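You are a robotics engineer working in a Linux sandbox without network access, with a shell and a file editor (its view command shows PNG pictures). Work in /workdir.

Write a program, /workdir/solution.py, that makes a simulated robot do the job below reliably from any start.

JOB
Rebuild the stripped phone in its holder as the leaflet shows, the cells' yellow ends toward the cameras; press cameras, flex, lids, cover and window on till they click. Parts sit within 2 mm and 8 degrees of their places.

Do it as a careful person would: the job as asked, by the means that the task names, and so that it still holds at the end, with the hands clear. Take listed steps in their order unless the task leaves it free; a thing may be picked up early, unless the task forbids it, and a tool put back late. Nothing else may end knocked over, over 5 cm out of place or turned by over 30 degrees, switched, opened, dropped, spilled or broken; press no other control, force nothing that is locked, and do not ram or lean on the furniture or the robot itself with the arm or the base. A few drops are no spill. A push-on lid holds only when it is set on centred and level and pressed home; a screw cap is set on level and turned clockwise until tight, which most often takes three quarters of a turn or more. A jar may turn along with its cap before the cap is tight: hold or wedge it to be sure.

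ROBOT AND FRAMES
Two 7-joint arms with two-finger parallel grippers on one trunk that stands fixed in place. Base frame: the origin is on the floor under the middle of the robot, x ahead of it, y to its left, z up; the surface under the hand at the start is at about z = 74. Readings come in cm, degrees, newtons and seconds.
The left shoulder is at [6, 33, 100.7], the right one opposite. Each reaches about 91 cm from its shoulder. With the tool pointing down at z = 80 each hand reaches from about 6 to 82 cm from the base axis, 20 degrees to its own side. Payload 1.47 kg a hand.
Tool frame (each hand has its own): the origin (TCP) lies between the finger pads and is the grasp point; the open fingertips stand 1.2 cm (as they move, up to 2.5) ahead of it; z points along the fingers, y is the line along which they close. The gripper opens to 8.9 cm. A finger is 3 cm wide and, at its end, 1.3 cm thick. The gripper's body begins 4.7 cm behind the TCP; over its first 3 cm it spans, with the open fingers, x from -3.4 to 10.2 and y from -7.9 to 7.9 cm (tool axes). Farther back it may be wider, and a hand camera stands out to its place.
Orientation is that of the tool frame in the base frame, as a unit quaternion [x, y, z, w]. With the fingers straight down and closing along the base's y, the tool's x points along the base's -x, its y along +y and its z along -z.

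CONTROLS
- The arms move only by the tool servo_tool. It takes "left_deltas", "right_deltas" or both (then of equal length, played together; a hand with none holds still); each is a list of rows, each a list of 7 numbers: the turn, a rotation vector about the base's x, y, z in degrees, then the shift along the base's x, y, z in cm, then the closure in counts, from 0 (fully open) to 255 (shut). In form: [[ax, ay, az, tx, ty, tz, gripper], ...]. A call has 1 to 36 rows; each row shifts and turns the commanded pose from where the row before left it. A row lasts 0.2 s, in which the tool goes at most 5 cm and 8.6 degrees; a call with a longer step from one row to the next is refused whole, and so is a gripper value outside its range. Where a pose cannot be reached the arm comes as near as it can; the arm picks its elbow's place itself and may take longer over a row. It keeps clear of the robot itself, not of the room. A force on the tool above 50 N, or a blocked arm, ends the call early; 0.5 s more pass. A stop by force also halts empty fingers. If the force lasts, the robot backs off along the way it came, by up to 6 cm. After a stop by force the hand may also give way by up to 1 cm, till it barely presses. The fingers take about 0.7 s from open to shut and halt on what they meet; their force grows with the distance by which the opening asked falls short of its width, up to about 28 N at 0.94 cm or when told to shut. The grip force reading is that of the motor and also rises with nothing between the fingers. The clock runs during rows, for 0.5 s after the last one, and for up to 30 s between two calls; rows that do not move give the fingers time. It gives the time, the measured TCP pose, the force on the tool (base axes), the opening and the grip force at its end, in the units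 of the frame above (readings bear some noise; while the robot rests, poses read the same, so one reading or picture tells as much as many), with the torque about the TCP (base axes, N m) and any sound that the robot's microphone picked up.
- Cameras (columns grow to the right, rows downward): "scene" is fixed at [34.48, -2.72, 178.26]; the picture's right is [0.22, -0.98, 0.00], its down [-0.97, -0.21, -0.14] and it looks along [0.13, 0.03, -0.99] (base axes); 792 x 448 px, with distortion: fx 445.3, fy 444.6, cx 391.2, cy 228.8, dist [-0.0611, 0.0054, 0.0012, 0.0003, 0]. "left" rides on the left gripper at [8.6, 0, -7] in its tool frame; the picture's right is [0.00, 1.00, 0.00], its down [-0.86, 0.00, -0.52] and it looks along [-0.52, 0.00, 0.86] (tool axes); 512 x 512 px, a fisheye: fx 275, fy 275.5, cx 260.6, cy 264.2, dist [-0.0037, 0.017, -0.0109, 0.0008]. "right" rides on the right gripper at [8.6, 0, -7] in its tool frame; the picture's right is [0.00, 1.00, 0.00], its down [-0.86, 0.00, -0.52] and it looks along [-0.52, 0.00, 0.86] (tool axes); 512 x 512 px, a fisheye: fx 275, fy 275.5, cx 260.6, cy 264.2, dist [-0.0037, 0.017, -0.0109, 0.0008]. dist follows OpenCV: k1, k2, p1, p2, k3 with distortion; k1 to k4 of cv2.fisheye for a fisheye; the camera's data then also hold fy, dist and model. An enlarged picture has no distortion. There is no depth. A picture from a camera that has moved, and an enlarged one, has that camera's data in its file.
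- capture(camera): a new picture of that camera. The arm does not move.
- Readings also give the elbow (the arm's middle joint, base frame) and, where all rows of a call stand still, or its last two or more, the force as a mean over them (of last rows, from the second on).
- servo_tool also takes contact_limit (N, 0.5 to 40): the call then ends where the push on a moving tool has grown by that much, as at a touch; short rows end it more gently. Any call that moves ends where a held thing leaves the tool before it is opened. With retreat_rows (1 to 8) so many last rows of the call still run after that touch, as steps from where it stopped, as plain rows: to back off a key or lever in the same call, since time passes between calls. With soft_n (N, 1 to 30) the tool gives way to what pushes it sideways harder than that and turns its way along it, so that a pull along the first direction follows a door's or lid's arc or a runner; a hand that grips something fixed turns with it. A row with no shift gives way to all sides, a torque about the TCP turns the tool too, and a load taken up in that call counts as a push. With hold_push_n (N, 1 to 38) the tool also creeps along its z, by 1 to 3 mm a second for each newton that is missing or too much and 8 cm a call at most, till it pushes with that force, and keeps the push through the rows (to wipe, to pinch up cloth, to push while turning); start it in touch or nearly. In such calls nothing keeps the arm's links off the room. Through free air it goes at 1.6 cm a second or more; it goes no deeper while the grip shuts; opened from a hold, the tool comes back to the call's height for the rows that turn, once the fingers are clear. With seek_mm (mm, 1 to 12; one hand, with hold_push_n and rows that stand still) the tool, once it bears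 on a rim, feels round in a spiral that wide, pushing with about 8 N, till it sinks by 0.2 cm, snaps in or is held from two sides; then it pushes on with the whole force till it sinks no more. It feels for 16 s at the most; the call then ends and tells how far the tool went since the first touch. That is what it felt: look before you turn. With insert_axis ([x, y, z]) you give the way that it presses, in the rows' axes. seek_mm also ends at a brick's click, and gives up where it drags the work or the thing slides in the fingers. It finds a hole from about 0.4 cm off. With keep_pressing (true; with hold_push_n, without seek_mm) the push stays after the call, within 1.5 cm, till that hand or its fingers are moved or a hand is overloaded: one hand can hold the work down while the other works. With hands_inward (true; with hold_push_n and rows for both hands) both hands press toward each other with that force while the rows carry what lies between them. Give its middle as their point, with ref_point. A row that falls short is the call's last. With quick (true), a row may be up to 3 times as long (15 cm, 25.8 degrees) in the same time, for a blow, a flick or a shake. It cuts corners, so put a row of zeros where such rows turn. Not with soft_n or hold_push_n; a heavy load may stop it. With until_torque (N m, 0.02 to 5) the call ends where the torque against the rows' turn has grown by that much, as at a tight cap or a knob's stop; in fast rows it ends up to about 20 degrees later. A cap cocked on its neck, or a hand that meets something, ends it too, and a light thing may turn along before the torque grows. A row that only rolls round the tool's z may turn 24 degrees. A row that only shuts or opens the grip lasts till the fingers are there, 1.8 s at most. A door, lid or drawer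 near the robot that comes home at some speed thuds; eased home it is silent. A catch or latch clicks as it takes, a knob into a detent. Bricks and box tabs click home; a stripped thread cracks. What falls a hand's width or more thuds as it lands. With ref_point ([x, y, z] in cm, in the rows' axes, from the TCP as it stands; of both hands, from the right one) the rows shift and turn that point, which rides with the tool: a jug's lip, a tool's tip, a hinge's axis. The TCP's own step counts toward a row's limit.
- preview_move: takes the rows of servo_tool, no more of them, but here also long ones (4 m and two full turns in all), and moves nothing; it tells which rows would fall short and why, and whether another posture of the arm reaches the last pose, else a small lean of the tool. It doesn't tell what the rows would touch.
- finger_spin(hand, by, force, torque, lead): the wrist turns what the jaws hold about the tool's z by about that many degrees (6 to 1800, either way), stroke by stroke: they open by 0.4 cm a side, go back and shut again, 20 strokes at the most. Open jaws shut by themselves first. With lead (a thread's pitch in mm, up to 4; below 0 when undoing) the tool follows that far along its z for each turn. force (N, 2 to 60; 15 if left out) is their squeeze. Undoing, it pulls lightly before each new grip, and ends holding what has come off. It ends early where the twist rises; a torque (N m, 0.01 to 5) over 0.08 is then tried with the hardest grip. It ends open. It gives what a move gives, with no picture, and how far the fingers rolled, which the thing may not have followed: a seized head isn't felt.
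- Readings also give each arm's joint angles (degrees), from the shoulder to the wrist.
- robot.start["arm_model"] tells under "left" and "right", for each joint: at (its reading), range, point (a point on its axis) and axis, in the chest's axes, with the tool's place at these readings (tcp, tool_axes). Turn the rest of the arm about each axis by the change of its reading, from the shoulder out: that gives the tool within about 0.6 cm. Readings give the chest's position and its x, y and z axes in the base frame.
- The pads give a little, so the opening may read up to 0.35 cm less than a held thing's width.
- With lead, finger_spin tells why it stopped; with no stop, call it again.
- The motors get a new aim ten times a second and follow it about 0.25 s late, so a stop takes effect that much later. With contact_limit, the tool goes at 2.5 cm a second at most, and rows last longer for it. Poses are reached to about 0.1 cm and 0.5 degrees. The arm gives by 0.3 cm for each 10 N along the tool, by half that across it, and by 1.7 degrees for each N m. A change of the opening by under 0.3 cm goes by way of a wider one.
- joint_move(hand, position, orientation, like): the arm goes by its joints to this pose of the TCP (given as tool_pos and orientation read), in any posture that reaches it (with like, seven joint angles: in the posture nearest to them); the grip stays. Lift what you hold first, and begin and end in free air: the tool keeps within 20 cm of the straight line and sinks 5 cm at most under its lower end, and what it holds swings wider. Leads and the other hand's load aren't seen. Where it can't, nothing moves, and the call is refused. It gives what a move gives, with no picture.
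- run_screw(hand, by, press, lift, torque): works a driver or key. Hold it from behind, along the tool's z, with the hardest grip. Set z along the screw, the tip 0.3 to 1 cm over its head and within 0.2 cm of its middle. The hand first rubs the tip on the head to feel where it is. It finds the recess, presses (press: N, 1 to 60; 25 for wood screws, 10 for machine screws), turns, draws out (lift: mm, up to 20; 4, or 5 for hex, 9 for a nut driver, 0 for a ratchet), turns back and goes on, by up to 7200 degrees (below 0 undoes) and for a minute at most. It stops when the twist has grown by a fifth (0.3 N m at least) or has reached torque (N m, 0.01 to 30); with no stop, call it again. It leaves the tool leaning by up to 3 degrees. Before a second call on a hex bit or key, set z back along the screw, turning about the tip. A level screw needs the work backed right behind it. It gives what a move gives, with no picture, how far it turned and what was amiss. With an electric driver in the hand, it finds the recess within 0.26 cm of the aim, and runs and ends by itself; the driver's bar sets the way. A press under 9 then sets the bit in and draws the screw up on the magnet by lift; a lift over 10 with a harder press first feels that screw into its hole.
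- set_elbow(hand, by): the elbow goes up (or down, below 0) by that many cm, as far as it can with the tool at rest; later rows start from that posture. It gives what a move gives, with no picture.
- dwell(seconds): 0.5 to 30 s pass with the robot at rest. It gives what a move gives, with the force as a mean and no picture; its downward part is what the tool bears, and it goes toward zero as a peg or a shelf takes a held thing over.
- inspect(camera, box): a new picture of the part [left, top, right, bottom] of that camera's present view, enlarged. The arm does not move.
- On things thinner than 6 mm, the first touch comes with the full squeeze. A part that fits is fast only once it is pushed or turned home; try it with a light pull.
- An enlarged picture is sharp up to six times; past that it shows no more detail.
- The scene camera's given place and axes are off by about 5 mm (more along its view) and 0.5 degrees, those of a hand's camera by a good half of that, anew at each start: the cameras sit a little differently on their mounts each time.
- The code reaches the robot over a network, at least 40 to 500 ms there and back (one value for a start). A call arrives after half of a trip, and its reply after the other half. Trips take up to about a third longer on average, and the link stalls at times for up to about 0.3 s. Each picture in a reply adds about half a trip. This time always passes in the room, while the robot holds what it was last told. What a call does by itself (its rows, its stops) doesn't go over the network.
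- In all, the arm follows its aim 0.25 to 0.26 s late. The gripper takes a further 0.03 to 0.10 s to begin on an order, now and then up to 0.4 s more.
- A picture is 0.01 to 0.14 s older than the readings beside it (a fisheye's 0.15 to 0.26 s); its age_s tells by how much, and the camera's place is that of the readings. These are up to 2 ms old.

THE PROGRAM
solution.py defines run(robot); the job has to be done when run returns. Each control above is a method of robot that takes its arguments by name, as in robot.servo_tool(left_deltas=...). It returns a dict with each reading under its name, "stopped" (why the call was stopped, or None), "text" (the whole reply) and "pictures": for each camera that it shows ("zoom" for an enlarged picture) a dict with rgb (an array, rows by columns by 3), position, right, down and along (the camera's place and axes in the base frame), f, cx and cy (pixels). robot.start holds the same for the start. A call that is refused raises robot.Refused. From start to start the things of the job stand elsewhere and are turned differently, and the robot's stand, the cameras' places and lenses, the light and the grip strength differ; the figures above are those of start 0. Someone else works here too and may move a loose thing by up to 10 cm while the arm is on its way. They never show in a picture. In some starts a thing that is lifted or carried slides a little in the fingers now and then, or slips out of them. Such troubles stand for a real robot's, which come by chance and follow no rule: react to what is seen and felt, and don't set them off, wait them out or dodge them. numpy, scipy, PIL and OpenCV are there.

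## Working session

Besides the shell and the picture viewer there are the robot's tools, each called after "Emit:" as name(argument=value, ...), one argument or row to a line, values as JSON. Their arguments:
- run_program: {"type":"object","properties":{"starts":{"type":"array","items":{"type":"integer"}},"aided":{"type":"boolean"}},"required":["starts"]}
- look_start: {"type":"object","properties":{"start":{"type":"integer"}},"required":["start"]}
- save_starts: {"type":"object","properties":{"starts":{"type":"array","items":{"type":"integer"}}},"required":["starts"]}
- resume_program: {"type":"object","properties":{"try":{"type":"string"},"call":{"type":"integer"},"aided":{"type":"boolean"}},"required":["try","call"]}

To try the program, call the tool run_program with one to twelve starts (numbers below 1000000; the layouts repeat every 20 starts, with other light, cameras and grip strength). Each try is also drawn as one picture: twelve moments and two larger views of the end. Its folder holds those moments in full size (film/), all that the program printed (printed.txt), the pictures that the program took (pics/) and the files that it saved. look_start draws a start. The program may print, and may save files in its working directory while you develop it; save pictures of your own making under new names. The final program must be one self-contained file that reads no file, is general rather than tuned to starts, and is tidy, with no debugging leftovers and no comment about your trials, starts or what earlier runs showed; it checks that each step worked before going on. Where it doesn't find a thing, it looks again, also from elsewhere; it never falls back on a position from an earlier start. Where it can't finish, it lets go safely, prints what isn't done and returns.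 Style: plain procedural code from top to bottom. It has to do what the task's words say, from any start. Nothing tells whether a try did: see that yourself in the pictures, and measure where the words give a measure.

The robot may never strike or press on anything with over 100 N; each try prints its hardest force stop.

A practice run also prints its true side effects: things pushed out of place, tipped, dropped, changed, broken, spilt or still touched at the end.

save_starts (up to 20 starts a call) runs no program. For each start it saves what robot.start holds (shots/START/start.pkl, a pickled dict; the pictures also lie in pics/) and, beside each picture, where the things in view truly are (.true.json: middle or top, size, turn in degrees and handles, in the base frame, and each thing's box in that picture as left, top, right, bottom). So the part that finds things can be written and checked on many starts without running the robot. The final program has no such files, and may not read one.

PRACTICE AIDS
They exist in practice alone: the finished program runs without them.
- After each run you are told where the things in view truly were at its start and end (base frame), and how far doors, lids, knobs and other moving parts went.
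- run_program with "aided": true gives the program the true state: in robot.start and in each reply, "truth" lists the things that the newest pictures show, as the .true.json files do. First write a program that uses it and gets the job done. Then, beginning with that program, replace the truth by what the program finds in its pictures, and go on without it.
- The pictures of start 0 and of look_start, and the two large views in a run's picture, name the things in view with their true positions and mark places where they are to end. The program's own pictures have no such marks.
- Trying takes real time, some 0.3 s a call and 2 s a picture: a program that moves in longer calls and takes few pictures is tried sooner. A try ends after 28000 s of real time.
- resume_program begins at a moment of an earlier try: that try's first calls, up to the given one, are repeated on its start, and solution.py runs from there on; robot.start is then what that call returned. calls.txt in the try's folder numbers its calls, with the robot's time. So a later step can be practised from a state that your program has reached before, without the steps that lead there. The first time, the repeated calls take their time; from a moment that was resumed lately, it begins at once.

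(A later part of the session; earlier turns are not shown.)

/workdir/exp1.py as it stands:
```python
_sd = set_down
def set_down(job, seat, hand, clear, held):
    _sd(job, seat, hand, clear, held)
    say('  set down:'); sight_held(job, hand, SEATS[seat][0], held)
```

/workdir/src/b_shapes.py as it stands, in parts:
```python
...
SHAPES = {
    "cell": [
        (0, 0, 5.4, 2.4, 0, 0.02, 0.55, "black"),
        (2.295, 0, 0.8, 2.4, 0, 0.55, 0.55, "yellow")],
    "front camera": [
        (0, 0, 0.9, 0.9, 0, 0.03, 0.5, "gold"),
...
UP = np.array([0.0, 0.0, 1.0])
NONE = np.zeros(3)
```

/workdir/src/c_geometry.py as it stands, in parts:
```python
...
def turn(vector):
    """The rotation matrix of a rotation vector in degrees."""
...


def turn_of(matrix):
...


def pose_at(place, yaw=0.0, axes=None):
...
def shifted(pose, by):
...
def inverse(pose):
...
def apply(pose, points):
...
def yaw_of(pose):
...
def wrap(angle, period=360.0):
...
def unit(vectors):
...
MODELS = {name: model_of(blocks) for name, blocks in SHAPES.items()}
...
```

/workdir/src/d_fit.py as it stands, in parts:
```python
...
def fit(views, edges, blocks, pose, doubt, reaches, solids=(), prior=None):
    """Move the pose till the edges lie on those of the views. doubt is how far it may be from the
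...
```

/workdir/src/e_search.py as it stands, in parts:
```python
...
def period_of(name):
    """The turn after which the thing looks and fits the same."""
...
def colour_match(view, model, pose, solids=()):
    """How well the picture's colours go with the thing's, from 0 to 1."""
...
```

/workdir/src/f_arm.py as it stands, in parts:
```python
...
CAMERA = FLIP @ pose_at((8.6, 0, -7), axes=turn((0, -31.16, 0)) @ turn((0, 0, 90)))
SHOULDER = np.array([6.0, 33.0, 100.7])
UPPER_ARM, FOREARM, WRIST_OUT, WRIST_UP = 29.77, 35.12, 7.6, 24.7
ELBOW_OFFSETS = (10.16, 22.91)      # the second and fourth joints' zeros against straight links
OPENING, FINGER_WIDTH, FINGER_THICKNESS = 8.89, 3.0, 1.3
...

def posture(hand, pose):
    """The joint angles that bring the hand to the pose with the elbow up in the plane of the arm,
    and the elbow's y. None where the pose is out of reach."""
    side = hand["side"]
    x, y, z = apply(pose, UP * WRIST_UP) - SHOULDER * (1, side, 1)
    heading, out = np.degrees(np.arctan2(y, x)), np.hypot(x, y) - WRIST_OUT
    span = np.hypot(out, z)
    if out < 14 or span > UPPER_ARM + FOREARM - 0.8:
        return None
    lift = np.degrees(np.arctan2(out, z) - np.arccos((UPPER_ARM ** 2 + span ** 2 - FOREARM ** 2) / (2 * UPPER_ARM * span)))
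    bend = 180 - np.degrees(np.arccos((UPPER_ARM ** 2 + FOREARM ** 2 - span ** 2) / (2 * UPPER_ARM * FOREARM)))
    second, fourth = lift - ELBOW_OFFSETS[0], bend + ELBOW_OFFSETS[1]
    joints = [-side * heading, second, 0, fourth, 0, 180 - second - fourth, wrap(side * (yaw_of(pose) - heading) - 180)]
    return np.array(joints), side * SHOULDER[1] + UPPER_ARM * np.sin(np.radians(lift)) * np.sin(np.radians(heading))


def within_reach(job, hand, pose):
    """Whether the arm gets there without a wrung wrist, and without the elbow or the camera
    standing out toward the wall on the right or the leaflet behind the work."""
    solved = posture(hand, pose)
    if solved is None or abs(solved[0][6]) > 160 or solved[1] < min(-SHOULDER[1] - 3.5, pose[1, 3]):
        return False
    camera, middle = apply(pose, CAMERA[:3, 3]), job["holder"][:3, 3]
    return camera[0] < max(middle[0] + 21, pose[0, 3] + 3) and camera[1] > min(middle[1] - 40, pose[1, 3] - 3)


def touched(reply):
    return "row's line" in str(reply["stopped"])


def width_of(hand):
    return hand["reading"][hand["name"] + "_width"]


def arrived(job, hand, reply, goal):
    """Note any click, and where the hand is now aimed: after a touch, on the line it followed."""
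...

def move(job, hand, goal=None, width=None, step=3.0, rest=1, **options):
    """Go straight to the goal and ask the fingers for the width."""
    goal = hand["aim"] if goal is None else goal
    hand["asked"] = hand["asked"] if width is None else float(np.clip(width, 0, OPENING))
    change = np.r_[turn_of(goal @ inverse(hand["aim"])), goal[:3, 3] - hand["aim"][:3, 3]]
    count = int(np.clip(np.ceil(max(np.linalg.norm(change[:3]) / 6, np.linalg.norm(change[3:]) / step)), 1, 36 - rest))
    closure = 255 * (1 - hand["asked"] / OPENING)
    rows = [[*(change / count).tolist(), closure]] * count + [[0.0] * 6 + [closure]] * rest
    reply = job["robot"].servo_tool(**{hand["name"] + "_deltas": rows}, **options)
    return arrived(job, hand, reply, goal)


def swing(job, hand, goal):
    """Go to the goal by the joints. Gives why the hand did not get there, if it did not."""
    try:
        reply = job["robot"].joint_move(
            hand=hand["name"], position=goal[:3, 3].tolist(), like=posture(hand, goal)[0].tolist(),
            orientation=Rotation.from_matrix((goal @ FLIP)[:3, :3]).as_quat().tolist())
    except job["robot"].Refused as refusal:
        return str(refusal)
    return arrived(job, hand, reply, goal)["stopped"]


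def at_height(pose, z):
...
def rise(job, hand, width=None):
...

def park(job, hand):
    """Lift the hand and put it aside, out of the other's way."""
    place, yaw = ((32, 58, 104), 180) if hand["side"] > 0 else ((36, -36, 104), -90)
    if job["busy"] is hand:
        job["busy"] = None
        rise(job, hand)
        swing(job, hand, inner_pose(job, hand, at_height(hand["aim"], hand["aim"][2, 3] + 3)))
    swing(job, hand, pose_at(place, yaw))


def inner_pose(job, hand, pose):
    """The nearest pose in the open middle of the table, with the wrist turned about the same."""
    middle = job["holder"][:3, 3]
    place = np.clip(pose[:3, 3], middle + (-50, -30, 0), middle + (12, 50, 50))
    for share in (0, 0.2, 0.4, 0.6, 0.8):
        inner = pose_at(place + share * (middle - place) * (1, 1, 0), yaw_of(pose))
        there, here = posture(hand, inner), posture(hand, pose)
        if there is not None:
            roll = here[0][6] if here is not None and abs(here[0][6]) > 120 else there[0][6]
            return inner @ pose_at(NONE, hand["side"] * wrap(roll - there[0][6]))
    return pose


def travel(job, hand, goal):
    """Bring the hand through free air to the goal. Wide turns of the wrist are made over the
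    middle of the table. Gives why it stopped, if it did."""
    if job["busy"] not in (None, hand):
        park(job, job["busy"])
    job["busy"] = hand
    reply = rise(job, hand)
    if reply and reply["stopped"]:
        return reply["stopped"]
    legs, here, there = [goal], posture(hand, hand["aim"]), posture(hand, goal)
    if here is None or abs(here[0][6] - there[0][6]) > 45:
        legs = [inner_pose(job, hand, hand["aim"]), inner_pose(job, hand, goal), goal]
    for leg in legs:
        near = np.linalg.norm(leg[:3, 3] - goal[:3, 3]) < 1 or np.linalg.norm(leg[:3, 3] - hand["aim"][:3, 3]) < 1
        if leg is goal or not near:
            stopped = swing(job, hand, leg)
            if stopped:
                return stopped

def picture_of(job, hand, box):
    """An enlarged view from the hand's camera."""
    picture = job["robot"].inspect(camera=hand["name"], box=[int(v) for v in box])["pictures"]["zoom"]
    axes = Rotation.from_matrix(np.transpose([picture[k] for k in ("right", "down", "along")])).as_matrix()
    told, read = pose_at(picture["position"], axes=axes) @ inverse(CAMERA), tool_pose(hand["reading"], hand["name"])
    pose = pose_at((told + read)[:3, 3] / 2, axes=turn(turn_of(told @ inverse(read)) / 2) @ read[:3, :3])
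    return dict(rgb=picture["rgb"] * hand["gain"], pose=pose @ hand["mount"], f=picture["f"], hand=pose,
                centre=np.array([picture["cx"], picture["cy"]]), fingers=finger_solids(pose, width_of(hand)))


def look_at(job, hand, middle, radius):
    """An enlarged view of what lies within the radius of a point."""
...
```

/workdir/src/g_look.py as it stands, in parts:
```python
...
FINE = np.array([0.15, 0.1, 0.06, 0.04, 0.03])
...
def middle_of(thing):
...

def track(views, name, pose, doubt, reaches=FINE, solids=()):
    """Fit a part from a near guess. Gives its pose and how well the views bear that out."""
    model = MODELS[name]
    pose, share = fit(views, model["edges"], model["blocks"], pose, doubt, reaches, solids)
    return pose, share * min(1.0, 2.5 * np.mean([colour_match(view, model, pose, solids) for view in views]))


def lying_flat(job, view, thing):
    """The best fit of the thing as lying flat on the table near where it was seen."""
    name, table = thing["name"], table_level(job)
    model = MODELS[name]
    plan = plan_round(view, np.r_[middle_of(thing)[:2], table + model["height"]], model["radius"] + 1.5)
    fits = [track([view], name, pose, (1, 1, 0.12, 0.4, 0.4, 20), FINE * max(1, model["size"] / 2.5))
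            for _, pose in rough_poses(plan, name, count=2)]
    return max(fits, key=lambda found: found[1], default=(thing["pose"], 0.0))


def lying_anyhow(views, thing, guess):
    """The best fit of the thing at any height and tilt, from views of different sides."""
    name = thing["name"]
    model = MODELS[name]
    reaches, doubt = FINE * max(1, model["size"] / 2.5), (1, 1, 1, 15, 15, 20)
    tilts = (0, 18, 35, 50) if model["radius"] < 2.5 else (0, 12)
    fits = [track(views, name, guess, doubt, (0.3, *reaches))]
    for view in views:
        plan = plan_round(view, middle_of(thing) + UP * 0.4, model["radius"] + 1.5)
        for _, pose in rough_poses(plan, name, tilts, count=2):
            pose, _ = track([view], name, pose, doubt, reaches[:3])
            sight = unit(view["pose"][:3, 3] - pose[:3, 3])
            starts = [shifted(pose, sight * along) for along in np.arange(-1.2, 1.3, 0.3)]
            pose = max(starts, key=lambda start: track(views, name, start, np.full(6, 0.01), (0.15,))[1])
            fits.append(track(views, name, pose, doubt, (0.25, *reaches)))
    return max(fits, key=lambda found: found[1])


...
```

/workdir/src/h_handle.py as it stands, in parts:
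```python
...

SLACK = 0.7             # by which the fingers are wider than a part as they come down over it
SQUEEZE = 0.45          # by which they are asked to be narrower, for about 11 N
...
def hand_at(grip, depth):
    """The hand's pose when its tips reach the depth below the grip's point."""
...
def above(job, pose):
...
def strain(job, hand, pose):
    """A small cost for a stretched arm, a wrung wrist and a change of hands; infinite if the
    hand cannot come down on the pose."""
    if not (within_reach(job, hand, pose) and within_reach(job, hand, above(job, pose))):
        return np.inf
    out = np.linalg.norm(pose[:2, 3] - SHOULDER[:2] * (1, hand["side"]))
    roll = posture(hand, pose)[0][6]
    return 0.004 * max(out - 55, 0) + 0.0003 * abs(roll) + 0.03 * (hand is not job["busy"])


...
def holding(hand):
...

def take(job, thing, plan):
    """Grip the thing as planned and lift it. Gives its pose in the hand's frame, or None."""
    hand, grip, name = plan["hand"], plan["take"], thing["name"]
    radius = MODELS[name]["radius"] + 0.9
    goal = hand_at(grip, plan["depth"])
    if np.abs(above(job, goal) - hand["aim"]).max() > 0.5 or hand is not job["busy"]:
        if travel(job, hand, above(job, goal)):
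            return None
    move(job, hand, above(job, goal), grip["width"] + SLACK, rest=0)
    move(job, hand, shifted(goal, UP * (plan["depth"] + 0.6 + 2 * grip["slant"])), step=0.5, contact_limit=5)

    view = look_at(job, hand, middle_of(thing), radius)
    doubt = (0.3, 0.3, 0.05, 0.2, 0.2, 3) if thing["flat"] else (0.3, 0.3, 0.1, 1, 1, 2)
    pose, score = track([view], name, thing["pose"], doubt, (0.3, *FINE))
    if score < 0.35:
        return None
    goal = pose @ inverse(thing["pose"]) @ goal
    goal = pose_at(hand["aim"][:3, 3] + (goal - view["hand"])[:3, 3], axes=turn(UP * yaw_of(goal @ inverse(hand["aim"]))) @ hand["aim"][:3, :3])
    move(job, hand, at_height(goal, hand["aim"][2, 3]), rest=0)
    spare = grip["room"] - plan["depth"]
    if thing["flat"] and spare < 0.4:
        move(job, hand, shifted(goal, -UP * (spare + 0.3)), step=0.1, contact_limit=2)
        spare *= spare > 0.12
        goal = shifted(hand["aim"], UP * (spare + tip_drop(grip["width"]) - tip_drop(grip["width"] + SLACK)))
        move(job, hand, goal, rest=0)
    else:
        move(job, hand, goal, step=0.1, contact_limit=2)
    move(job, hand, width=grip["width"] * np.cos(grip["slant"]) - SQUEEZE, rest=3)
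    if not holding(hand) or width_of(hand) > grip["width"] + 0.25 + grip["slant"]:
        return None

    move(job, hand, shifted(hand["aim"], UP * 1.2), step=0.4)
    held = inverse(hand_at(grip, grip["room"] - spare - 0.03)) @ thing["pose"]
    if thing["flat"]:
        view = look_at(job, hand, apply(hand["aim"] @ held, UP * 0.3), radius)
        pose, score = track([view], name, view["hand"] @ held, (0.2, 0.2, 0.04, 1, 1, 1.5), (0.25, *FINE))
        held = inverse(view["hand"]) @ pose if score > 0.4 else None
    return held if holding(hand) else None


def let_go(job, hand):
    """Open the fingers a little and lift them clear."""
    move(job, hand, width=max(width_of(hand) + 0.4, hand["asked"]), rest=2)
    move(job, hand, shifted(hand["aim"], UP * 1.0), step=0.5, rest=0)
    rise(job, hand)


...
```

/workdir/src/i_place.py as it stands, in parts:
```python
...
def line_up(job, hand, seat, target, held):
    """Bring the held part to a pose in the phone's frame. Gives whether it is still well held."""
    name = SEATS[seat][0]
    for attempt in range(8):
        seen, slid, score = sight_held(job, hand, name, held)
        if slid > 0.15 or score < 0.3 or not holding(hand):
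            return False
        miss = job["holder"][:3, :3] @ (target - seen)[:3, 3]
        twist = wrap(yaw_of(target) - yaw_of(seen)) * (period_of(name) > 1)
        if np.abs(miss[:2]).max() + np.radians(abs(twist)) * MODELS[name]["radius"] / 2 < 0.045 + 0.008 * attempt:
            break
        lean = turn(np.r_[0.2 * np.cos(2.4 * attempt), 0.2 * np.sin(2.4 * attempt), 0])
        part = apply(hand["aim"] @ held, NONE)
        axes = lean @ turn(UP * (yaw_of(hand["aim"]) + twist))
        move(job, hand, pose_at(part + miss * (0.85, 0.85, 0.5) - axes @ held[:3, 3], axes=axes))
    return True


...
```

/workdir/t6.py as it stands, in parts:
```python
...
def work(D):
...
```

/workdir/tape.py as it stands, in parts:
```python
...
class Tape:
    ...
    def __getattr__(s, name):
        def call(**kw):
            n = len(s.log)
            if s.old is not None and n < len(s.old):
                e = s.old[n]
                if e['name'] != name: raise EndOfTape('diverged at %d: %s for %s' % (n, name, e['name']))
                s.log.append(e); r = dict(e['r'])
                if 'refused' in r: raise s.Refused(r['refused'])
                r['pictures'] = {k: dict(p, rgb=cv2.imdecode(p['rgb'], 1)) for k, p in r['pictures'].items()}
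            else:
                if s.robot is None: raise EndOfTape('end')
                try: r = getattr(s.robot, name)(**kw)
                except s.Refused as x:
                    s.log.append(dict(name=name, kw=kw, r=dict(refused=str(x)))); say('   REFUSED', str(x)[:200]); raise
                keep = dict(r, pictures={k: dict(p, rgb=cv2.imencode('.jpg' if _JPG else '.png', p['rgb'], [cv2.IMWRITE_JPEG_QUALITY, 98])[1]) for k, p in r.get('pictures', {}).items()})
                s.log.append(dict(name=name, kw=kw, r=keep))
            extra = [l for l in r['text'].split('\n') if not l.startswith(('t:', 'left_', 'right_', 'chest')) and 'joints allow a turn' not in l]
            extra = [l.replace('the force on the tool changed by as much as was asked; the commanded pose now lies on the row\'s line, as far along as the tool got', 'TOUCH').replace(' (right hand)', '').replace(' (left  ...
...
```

View /workdir/tmp/m.png

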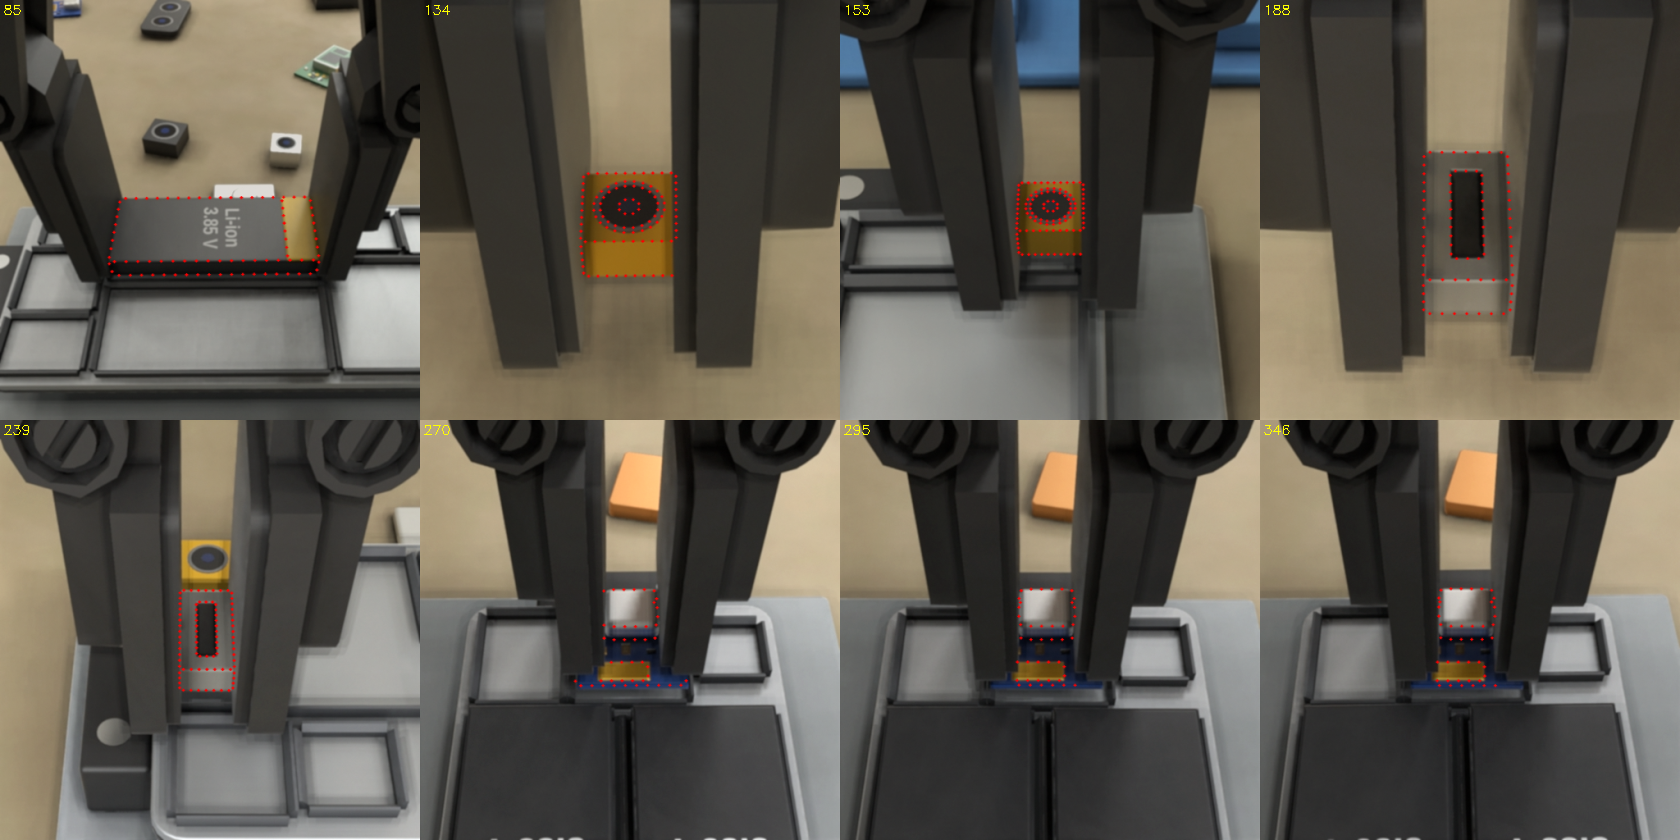

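```bash
cd /workdir && python3 - <<'E'
s=open('src/f_arm.py').read()
old=s[s.index('def posture('):s.index('def touched(')]
new='''def posture(hand, pose):
    """The joint angles that bring the hand to the pose with the elbow up in the plane of the arm.
    None where the pose is out of reach."""
    side = hand["side"]
    x, y, z = apply(pose, UP * WRIST_UP) - SHOULDER * (1, side, 1)
    heading, out = np.degrees(np.arctan2(y, x)), np.hypot(x, y) - WRIST_OUT
    span = np.hypot(out, z)
    if out < 14 or span > UPPER_ARM + FOREARM - 0.8:
        return None
    lift = np.degrees(np.arctan2(out, z) - np.arccos((UPPER_ARM ** 2 + span ** 2 - FOREARM ** 2) / (2 * UPPER_ARM * span)))
    bend = 180 - np.degrees(np.arccos((UPPER_ARM ** 2 + FOREARM ** 2 - span ** 2) / (2 * UPPER_ARM * FOREARM)))
    second, fourth = lift - ELBOW_OFFSETS[0], bend + ELBOW_OFFSETS[1]
    return np.array([-side * heading, second, 0, fourth, 0, 180 - second - fourth, wrap(side * (yaw_of(pose) - heading) - 180)])


def elbow_clear(job, hand, joints):
    """Whether the elbow keeps off the wall on the right at all of these joint angles."""
    first, second = np.radians(np.transpose(joints)[:2])
    y = hand["side"] * (SHOULDER[1] - UPPER_ARM * np.sin(second + np.radians(ELBOW_OFFSETS[0])) * np.sin(first))
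    return np.min(y) > job["holder"][1, 3] - 35.3


def within_reach(job, hand, pose):
    """Whether the arm gets there without a wrung wrist, and without the elbow, the hand or the
    camera standing out toward the wall on the right or the leaflet behind the work."""
    joints = posture(hand, pose)
    if joints is None or abs(joints[6]) > 160 or not elbow_clear(job, hand, joints):
        return False
    camera, place = apply(pose, CAMERA[:3, 3]) - job["holder"][:3, 3], (pose - job["holder"])[:3, 3]
    return camera[0] < max(21, place[0] + 3) and min(camera[1], place[1] - 3) > -40


'''
s=s.replace(old,new)
s=s.replace('like=posture(hand, goal)[0].tolist()','like=posture(hand, goal).tolist()')
old=s[s.index('def park('):s.index('def picture_of(')]
new='''def park(job, hand):
    """Lift the hand and put it aside, out of the other's way."""
    if job["busy"] is hand:
        job["busy"] = None
        rise(job, hand)
        swing(job, hand, inner_pose(job, hand, shifted(hand["aim"], UP * 3)))
    swing(job, hand, pose_at((32, 58, 104), 180) if hand["side"] > 0 else pose_at((45, -34, 104), -90))


def inner_pose(job, hand, pose):
    """The nearest pose in the open middle of the table, with the arm half stretched and the wrist
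    turned about the same."""
    middle, shoulder = job["holder"][:2, 3], SHOULDER[:2] * (1, hand["side"])
    out = np.clip(pose[:2, 3], middle + (-50, -26), middle + (10, 28)) - shoulder
    place = shoulder + unit(out) * np.clip(np.linalg.norm(out), 40, 64)
    inner = pose_at(np.r_[place, pose[2, 3]], yaw_of(pose))
    there, here = posture(hand, inner), posture(hand, pose)
    roll = here[6] if here is not None and abs(here[6]) > 110 else there[6]
    return inner @ pose_at(NONE, hand["side"] * wrap(roll - there[6]))


def travel(job, hand, goal):
    """Bring the hand through free air to the goal: by way of the middle of the table where the
    wrist has far to turn or the elbow would swing out. Gives why it stopped, if it did."""
    if job["busy"] not in (None, hand):
        park(job, job["busy"])
    job["busy"] = hand
    reply = rise(job, hand)
    if reply and reply["stopped"]:
        return reply["stopped"]
    legs, here, there = [goal], posture(hand, hand["aim"]), posture(hand, goal)
    if here is None or abs(here[6] - there[6]) > 45 or not elbow_clear(job, hand, np.linspace(here, there, 9)):
        legs = [inner_pose(job, hand, hand["aim"]), inner_pose(job, hand, goal), goal]
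    for leg in legs:
        near = np.linalg.norm(leg[:3, 3] - goal[:3, 3]) < 1 or np.linalg.norm(leg[:3, 3] - hand["aim"][:3, 3]) < 1
        if leg is goal or not near:
            stopped = swing(job, hand, leg)
            if stopped:
                return stopped


'''
s=s.replace(old,new)
old=s[s.index('def move('):s.index('def swing(')]
new='''def move(job, hand, goal=None, width=None, step=3.0, rest=1, wait=0, **options):
    """Go straight to the goal and ask the fingers for the width; wait and rest are the rows that
    stand still before and after."""
    goal = hand["aim"] if goal is None else goal
    before = 255 * (1 - hand["asked"] / OPENING)
    hand["asked"] = hand["asked"] if width is None else float(np.clip(width, 0, OPENING))
    closure = 255 * (1 - hand["asked"] / OPENING)
    change = np.r_[turn_of(goal @ inverse(hand["aim"])), goal[:3, 3] - hand["aim"][:3, 3]]
    count = int(np.clip(np.ceil(max(np.linalg.norm(change[:3]) / 6, np.linalg.norm(change[3:]) / step)), 1, 36 - rest - wait))
    still = [0.0] * 6
    rows = [[*still, before]] * wait + [[*(change / count).tolist(), closure]] * count + [[*still, closure]] * rest
    reply = job["robot"].servo_tool(**{hand["name"] + "_deltas": rows}, **options)
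    return arrived(job, hand, reply, goal)


'''
s=s.replace(old,new)
open('src/f_arm.py','w').write(s)

s=open('src/g_look.py').read()
old=s[s.index('def track('):s.index('def lying_flat(')]
new='''def track(views, name, pose, doubt, reaches=FINE):
    """Fit a part's edges from a near guess."""
    return fit(views, MODELS[name]["edges"], SHAPES[name], pose, doubt, reaches)


def recognise(views, name, pose, doubt, reaches):
    """Fit a part from a near guess, and score the fit by its colours too."""
    pose, share = track(views, name, pose, doubt, reaches)
    return pose, share * min(1.0, 2.5 * np.mean([colour_match(view, MODELS[name], pose) for view in views]))


'''
s=s.replace(old,new)
s=s.replace('fits = [track([view], name, pose, (1, 1, 0.12','fits = [recognise([view], name, pose, (1, 1, 0.12')
s=s.replace('fits = [track(views, name, guess','fits = [recognise(views, name, guess').replace('fits.append(track(views','fits.append(recognise(views')
open('src/g_look.py','w').write(s)

s=open('src/h_handle.py').read()
s=s.replace('SLACK = 0.7 ','SLACK = 0.5 ').replace('roll = posture(hand, pose)[0][6]','roll = posture(hand, pose)[6]')
old=s[s.index('def take('):s.index('def let_go(')]
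new='''def take(job, thing, plan):
    """Grip the thing as planned and lift it. Gives its pose in the hand's frame, or None."""
    hand, grip, name, depth = plan["hand"], plan["take"], thing["name"], plan["depth"]
    radius = MODELS[name]["radius"] + 0.9
    goal = hand_at(grip, depth)
    if (np.abs(above(job, goal) - hand["aim"]).max() > 0.3 or hand is not job["busy"]) and travel(job, hand, above(job, goal)):
        return None
    move(job, hand, above(job, goal), grip["width"] + SLACK + 0.3 * (not thing["flat"]), rest=0)
    move(job, hand, shifted(goal, UP * (depth + 0.5 + 2 * grip["slant"])), step=0.5, contact_limit=5)

    # Centre the fingers on the part as it lies now.
    view = look_at(job, hand, middle_of(thing), radius)
    doubt = (0.3, 0.3, 0.05, 0.2, 0.2, 3) if thing["flat"] else (0.3, 0.3, 0.1, 1, 1, 2)
    pose, share = track([view], name, thing["pose"], doubt, (0.3, *FINE))
    if share < 0.45:
        return None
    miss = (pose @ inverse(thing["pose"]) @ goal - view["hand"])[:3, 3]
    twist = wrap(yaw_of(pose) - yaw_of(thing["pose"])) * (period_of(name) > 1)
    goal = pose_at(hand["aim"][:3, 3] + miss, axes=turn(UP * twist) @ hand["aim"][:3, :3])
    move(job, hand, at_height(goal, hand["aim"][2, 3]), rest=0)

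    # Take the depth from a touch on what the part lies on, where the fingers have room for that.
    spare, push = grip["room"] - depth, {}
    if thing["flat"] and spare < 0.4:
        move(job, hand, shifted(goal, -UP * (spare + 0.3)), step=0.1, contact_limit=2)
        if spare > 0.12:
            move(job, hand, shifted(hand["aim"], UP * spare), rest=0)
        else:
            depth, push = grip["room"], dict(wait=4, hold_push_n=1.5)
    else:
        move(job, hand, goal, step=0.1, contact_limit=2)
    move(job, hand, width=grip["width"] * np.cos(grip["slant"]) - SQUEEZE, rest=3, **push)
    if not holding(hand) or width_of(hand) > grip["width"] + 0.25 + grip["slant"]:
        return None

    move(job, hand, shifted(hand["aim"], UP * 1.2), step=0.4)
    held = inverse(hand_at(grip, depth - 0.02)) @ thing["pose"]
    if thing["flat"]:
        view = look_at(job, hand, apply(hand["aim"] @ held, UP * 0.3), radius)
        pose, share = track([view], name, view["hand"] @ held, (0.2, 0.2, 0.04, 1, 1, 1.5), (0.25, *FINE))
        held = inverse(view["hand"]) @ pose if share > 0.45 else None
    return held if holding(hand) else None


'''
s=s.replace(old,new)
open('src/h_handle.py','w').write(s)
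s=open('src/i_place.py').read()
s=s.replace('score < 0.3 or','score < 0.4 or')
open('src/i_place.py','w').write(s)
E
python3 - <<'E'
s=open('/workdir/tape.py').read()
s=s.replace("""and 'joints allow a turn' not in l]""","""and 'joints allow a turn' not in l and ' so far: ' not in l]""")
open('/workdir/tape.py','w').write(s)
E
./build.sh dev exp1.py
```

```text
1626 solution.py
```

Emit:
run_program(
  starts=[5,8,14,0],
)

```text
start 5: the program ran to its end; ended at 788 s after 541 calls; force stops 0; side effects: none; picture: runs/020_start5/film.png
truly, at the start (base frame, cm): battery cell middle [32.1, 29.3, 74.3], turned 58.0 degrees; battery cell middle [55.6, 12.2, 74.3], turned -67.0 degrees; earpiece middle [25.8, -10.9, 74.3], turned 9.0 degrees; main board middle [42.0, 20.2, 74.3], turned -164.0 degrees; usb board middle [30.7, 8.9, 74.3], turned -53.0 degrees; loudspeaker middle [44.0, 9.8, 74.3], turned -143.0 degrees; vibration motor middle [28.1, 21.2, 74.3], turned -93.0 degrees; front camera middle [61.1, 7.5, 74.3], turned -6.0 degrees; wide camera middle [60.5, -5.9, 74.4], turned -7.0 degrees; zoom camera middle [32.0, 16.7, 74.4], turned -144.0 degrees; flex bridge middle [45.3, -15.8, 74.3], turned -114.0 degrees; copper shield lid middle [55.4, -11.2, 74.2], turned -16.0 degrees; speaker lid middle [42.3, 26.5, 74.2], turned 9.0 degrees; teal back cover middle [33.6, -18.9, 74.5], turned 5.0 degrees; camera window middle [62.9, 0.2, 74.2], turned 63.0 degrees; parts rest middle [53.5, 0.0, 74.5], turned -90.0 degrees
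truly, at the end (base frame, cm): battery cell middle [37.6, -1.4, 76.9], turned -90.0 degrees; battery cell middle [37.5, 1.4, 76.9], turned -90.0 degrees; earpiece middle [44.1, -0.2, 76.9], turned 90.0 degrees; main board middle [41.9, -0.9, 76.9], turned -90.0 degrees; usb board middle [33.4, 0.2, 76.9], turned -90.0 degrees; loudspeaker middle [33.4, -1.8, 76.9], turned 90.0 degrees; vibration motor middle [33.3, 2.0, 76.9], turned -150.0 degrees; wide camera middle [43.7, 1.8, 77.0], turned 90.0 degrees; zoom camera middle [42.0, 1.8, 77.0], turned 0.0 degrees; flex bridge middle [37.5, 0.0, 77.1], turned -90.0 degrees; copper shield lid middle [42.1, -1.2, 77.1], turned -91.0 degrees; speaker lid middle [33.4, -1.8, 77.1], turned 90.0 degrees; teal back cover middle [38.5, 0.0, 77.1], turned -90.0 degrees; camera window middle [42.9, 1.9, 77.6], turned 90.0 degrees; laminating mould middle [33.0, 62.5, 76.6], turned -90.0 degrees; end guide middle [33.0, 42.6, 75.1], turned -94.0 degrees
cpu 24 calls 541 t 788

start 8: the program ran to its end; ended at 1072 s after 602 calls; force stops 0; side effects: none; picture: runs/020_start8/film.png
truly, at the start (base frame, cm): battery cell middle [26.3, 3.1, 74.3], turned 31.0 degrees; battery cell middle [45.6, 18.9, 74.3], turned 95.0 degrees; earpiece middle [56.9, 7.6, 74.3], turned -21.0 degrees; main board middle [43.2, 10.9, 74.3], turned 50.0 degrees; usb board middle [28.3, 17.7, 74.3], turned 99.0 degrees; loudspeaker middle [61.5, -0.2, 74.3], turned -93.0 degrees; vibration motor middle [28.0, -13.8, 74.3], turned -98.0 degrees; front camera middle [26.3, 25.3, 74.3], turned 8.0 degrees; wide camera middle [35.3, 4.8, 74.4], turned -17.0 degrees; zoom camera middle [40.3, 3.9, 74.4], turned 83.0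 degrees; flex bridge middle [28.5, -30.7, 74.3], turned 123.0 degrees; copper shield lid middle [25.7, -4.1, 74.2], turned -13.0 degrees; speaker lid middle [57.2, -19.7, 74.2], turned -80.0 degrees; teal back cover middle [41.1, -24.9, 74.5], turned -50.0 degrees; camera window middle [34.4, 16.1, 74.2], turned 169.0 degrees; parts rest middle [53.5, -5.0, 74.5], turned -90.0 degrees
truly, at the end (base frame, cm): battery cell middle [37.6, -3.6, 76.9], turned -90.0 degrees; battery cell middle [37.6, -6.3, 76.9], turned -90.0 degrees; main board middle [41.9, -5.9, 76.9], turned -90.0 degrees; usb board middle [33.5, -4.8, 76.9], turned -90.0 degrees; loudspeaker middle [33.4, -6.8, 76.9], turned 90.0 degrees; vibration motor middle [33.3, -3.0, 76.9], turned -147.0 degrees; front camera middle [44.1, -7.0, 76.9], turned 180.0 degrees; wide camera middle [43.8, -3.2, 77.0], turned 90.0 degrees; zoom camera middle [42.1, -3.2, 77.0], turned 1.0 degrees; flex bridge middle [37.5, -5.0, 77.1], turned 90.0 degrees; copper shield lid middle [42.1, -6.2, 77.1], turned -92.0 degrees; speaker lid middle [33.4, -6.8, 77.1], turned -91.0 degrees; teal back cover middle [38.5, -5.0, 77.1], turned -90.0 degrees; camera window middle [42.9, -3.2, 77.6], turned -90.0 degrees; laminating mould middle [33.0, 57.5, 76.6], turned -90.0 degrees; cover glass middle [51.3, 56.5, 75.2], turned -92.0 degrees
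cpu 26 calls 602 t 1071

start 14: the program ran to its end; ended at 845 s after 575 calls; force stops 0; side effects: none; picture: runs/020_start14/film.png
truly, at the start (base frame, cm): battery cell middle [43.8, 17.9, 74.3], turned 40.0 degrees; battery cell middle [33.2, 29.0, 74.3], turned 145.0 degrees; earpiece middle [59.0, -7.9, 74.3], turned -142.0 degrees; main board middle [27.2, 11.3, 74.3], turned 70.0 degrees; usb board middle [55.7, -18.2, 74.3], turned 171.0 degrees; loudspeaker middle [25.5, -10.8, 74.3], turned -149.0 degrees; front camera middle [50.6, 18.7, 74.3], turned 17.0 degrees; wide camera middle [41.6, -15.5, 74.4], turned -69.0 degrees; zoom camera middle [43.1, 31.2, 74.4], turned 7.0 degrees; flex bridge middle [25.7, -3.6, 74.3], turned 160.0 degrees; copper shield lid middle [49.8, -14.3, 74.2], turned 94.0 degrees; speaker lid middle [34.7, 12.8, 74.2], turned -115.0 degrees; teal back cover middle [32.8, -23.1, 74.5], turned 108.0 degrees; camera window middle [44.6, -28.0, 74.2], turned -26.0 degrees; parts rest middle [53.5, 0.0, 74.5], turned -90.0 degrees; end guide middle [45.4, 42.5, 75.1], turned -92.0 degrees
truly, at the end (base frame, cm): battery cell middle [37.5, -1.4, 76.9], turned -90.0 degrees; battery cell middle [37.6, 1.4, 76.9], turned -90.0 degrees; earpiece middle [44.1, -0.2, 76.9], turned -90.0 degrees; main board middle [42.0, -1.0, 76.9], turned -90.0 degrees; usb board middle [33.5, 0.1, 76.9], turned -90.0 degrees; loudspeaker middle [33.5, -1.9, 76.9], turned -91.0 degrees; wide camera middle [43.7, 1.8, 77.0], turned -180.0 degrees; zoom camera middle [42.1, 1.8, 77.0], turned -1.0 degrees; flex bridge middle [37.5, 0.0, 77.1], turned -90.0 degrees; copper shield lid middle [42.2, -1.3, 77.1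], turned 90.0 degrees; speaker lid middle [33.5, -1.9, 77.1], turned -90.0 degrees; teal back cover middle [38.5, 0.0, 77.1], turned -90.0 degrees; camera window middle [43.0, 1.8, 77.6], turned 90.0 degrees; laminating mould middle [33.0, 62.5, 76.6], turned -90.0 degrees; end guide middle [33.0, 42.5, 75.1], turned -94.0 degrees; end guide middle [26.8, 42.5, 75.1], turned -87.0 degrees
cpu 26 calls 575 t 845

start 0: the program ran to its end; ended at 1024 s after 665 calls; force stops 0; side effects: none; picture: runs/020_start0/film.png
truly, at the start (base frame, cm): battery cell middle [50.4, -20.3, 74.3], turned 76.0 degrees; battery cell middle [48.6, 17.2, 74.3], turned -134.0 degrees; earpiece middle [73.3, -13.8, 74.3], turned -9.0 degrees; main board middle [66.1, 20.4, 74.3], turned 138.0 degrees; usb board middle [54.8, 19.4, 74.3], turned 140.0 degrees; loudspeaker middle [40.8, 0.5, 74.3], turned 135.0 degrees; vibration motor middle [43.1, -14.0, 74.3], turned 133.0 degrees; front camera middle [65.0, -20.2, 74.3], turned 32.0 degrees; wide camera middle [57.1, -13.8, 74.4], turned -172.0 degrees; zoom camera middle [43.9, 24.8, 74.4], turned 138.0 degrees; flex bridge middle [63.3, -12.5, 74.3], turned 46.0 degrees; copper shield lid middle [41.0, 1.7, 74.6], turned -139.0 degrees; speaker lid middle [49.4, 9.0, 74.2], turned 138.0 degrees; teal back cover middle [64.4, -28.9, 74.5], turned 87.0 degrees; camera window middle [72.6, -19.9, 74.2], turned 155.0 degrees; end guide middle [54.2, 42.5, 75.1], turned -88.0 degrees
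truly, at the end (base frame, cm): battery cell middle [52.6, 1.4, 76.9], turned -90.0 degrees; battery cell middle [52.6, -1.4, 76.9], turned -90.0 degrees; earpiece middle [59.1, -0.2, 76.9], turned -90.0 degrees; main board middle [57.0, -0.9, 76.9], turned -90.0 degrees; usb board middle [48.5, 0.2, 76.9], turned -90.0 degrees; loudspeaker middle [48.5, -1.9, 76.9], turned 90.0 degrees; vibration motor middle [48.3, 2.0, 76.9], turned 165.0 degrees; front camera middle [59.1, -2.1, 76.9], turned 90.0 degrees; wide camera middle [58.7, 1.8, 77.0], turned 90.0 degrees; zoom camera middle [57.0, 1.8, 77.0], turned -179.0 degrees; flex bridge middle [52.5, 0.0, 77.1], turned 90.0 degrees; copper shield lid middle [57.2, -1.2, 77.1], turned -90.0 degrees; speaker lid middle [48.5, -1.9, 77.1], turned -90.0 degrees; teal back cover middle [53.5, 0.0, 77.1], turned -90.0 degrees; camera window middle [58.0, 1.8, 77.6], turned 90.0 degrees; laminating mould middle [48.0, 62.5, 76.6], turned -90.0 degrees
cpu 31 calls 665 t 1024
```

```bash
cd /workdir; ls; wc -l src/*.py; cat build.sh; ls runs | tail -20
```

```text
__pycache__
an4.py
an5.py
ba.py
build.sh
dev.py
ex1.py
ex2.py
ex3.py
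ex4.py
ex5.py
ex6.py
ex7.py
exp1.py
exp2.py
exp3.py
gba.py
layouts.py
lib0.py
mont.py
pics
replay.py
rough.py
rp.py
runs
shots
show.py
solution.py
src
start0
t1.py
t10.py
t11.py
t12.py
t13.py
t14.py
t15.py
t16.py
t17.py
t18.py
t19.py
t2.py
t20.py
t21.py
t22.py
t23.py
t24.py
t3.py
t4.py
t5.py
t6.py
t7.py
t8.py
t9.py
tape.py
tmp
traces.py
   14 src/a_head.py
  131 src/b_shapes.py
  199 src/c_geometry.py
   88 src/d_fit.py
  182 src/e_search.py
  191 src/f_arm.py
  300 src/g_look.py
  202 src/h_handle.py
  120 src/i_place.py
  118 src/j_run.py
 1545 total
#!/bin/bash
# build.sh            -> final program
# build.sh dev [x.py] -> with tape, overrides and traces
cd /workdir
if [ "$1" = dev ]; then shift; cat src/*.py "$@" tape.py traces.py > solution.py; [ -n "$RESUME" ] && echo "RESUME = $RESUME" >> solution.py; else cat src/*.py > solution.py; fi
python3 -m py_compile solution.py && wc -l solution.py
014_start35
014_start36
014_start37
014_start38
014_start39
015_start5
015_start8
016_start8
017_start8
018_start14
018_start3
018_start8
019_start0
019_start14
019_start5
019_start8
020_start0
020_start14
020_start5
020_start8
```

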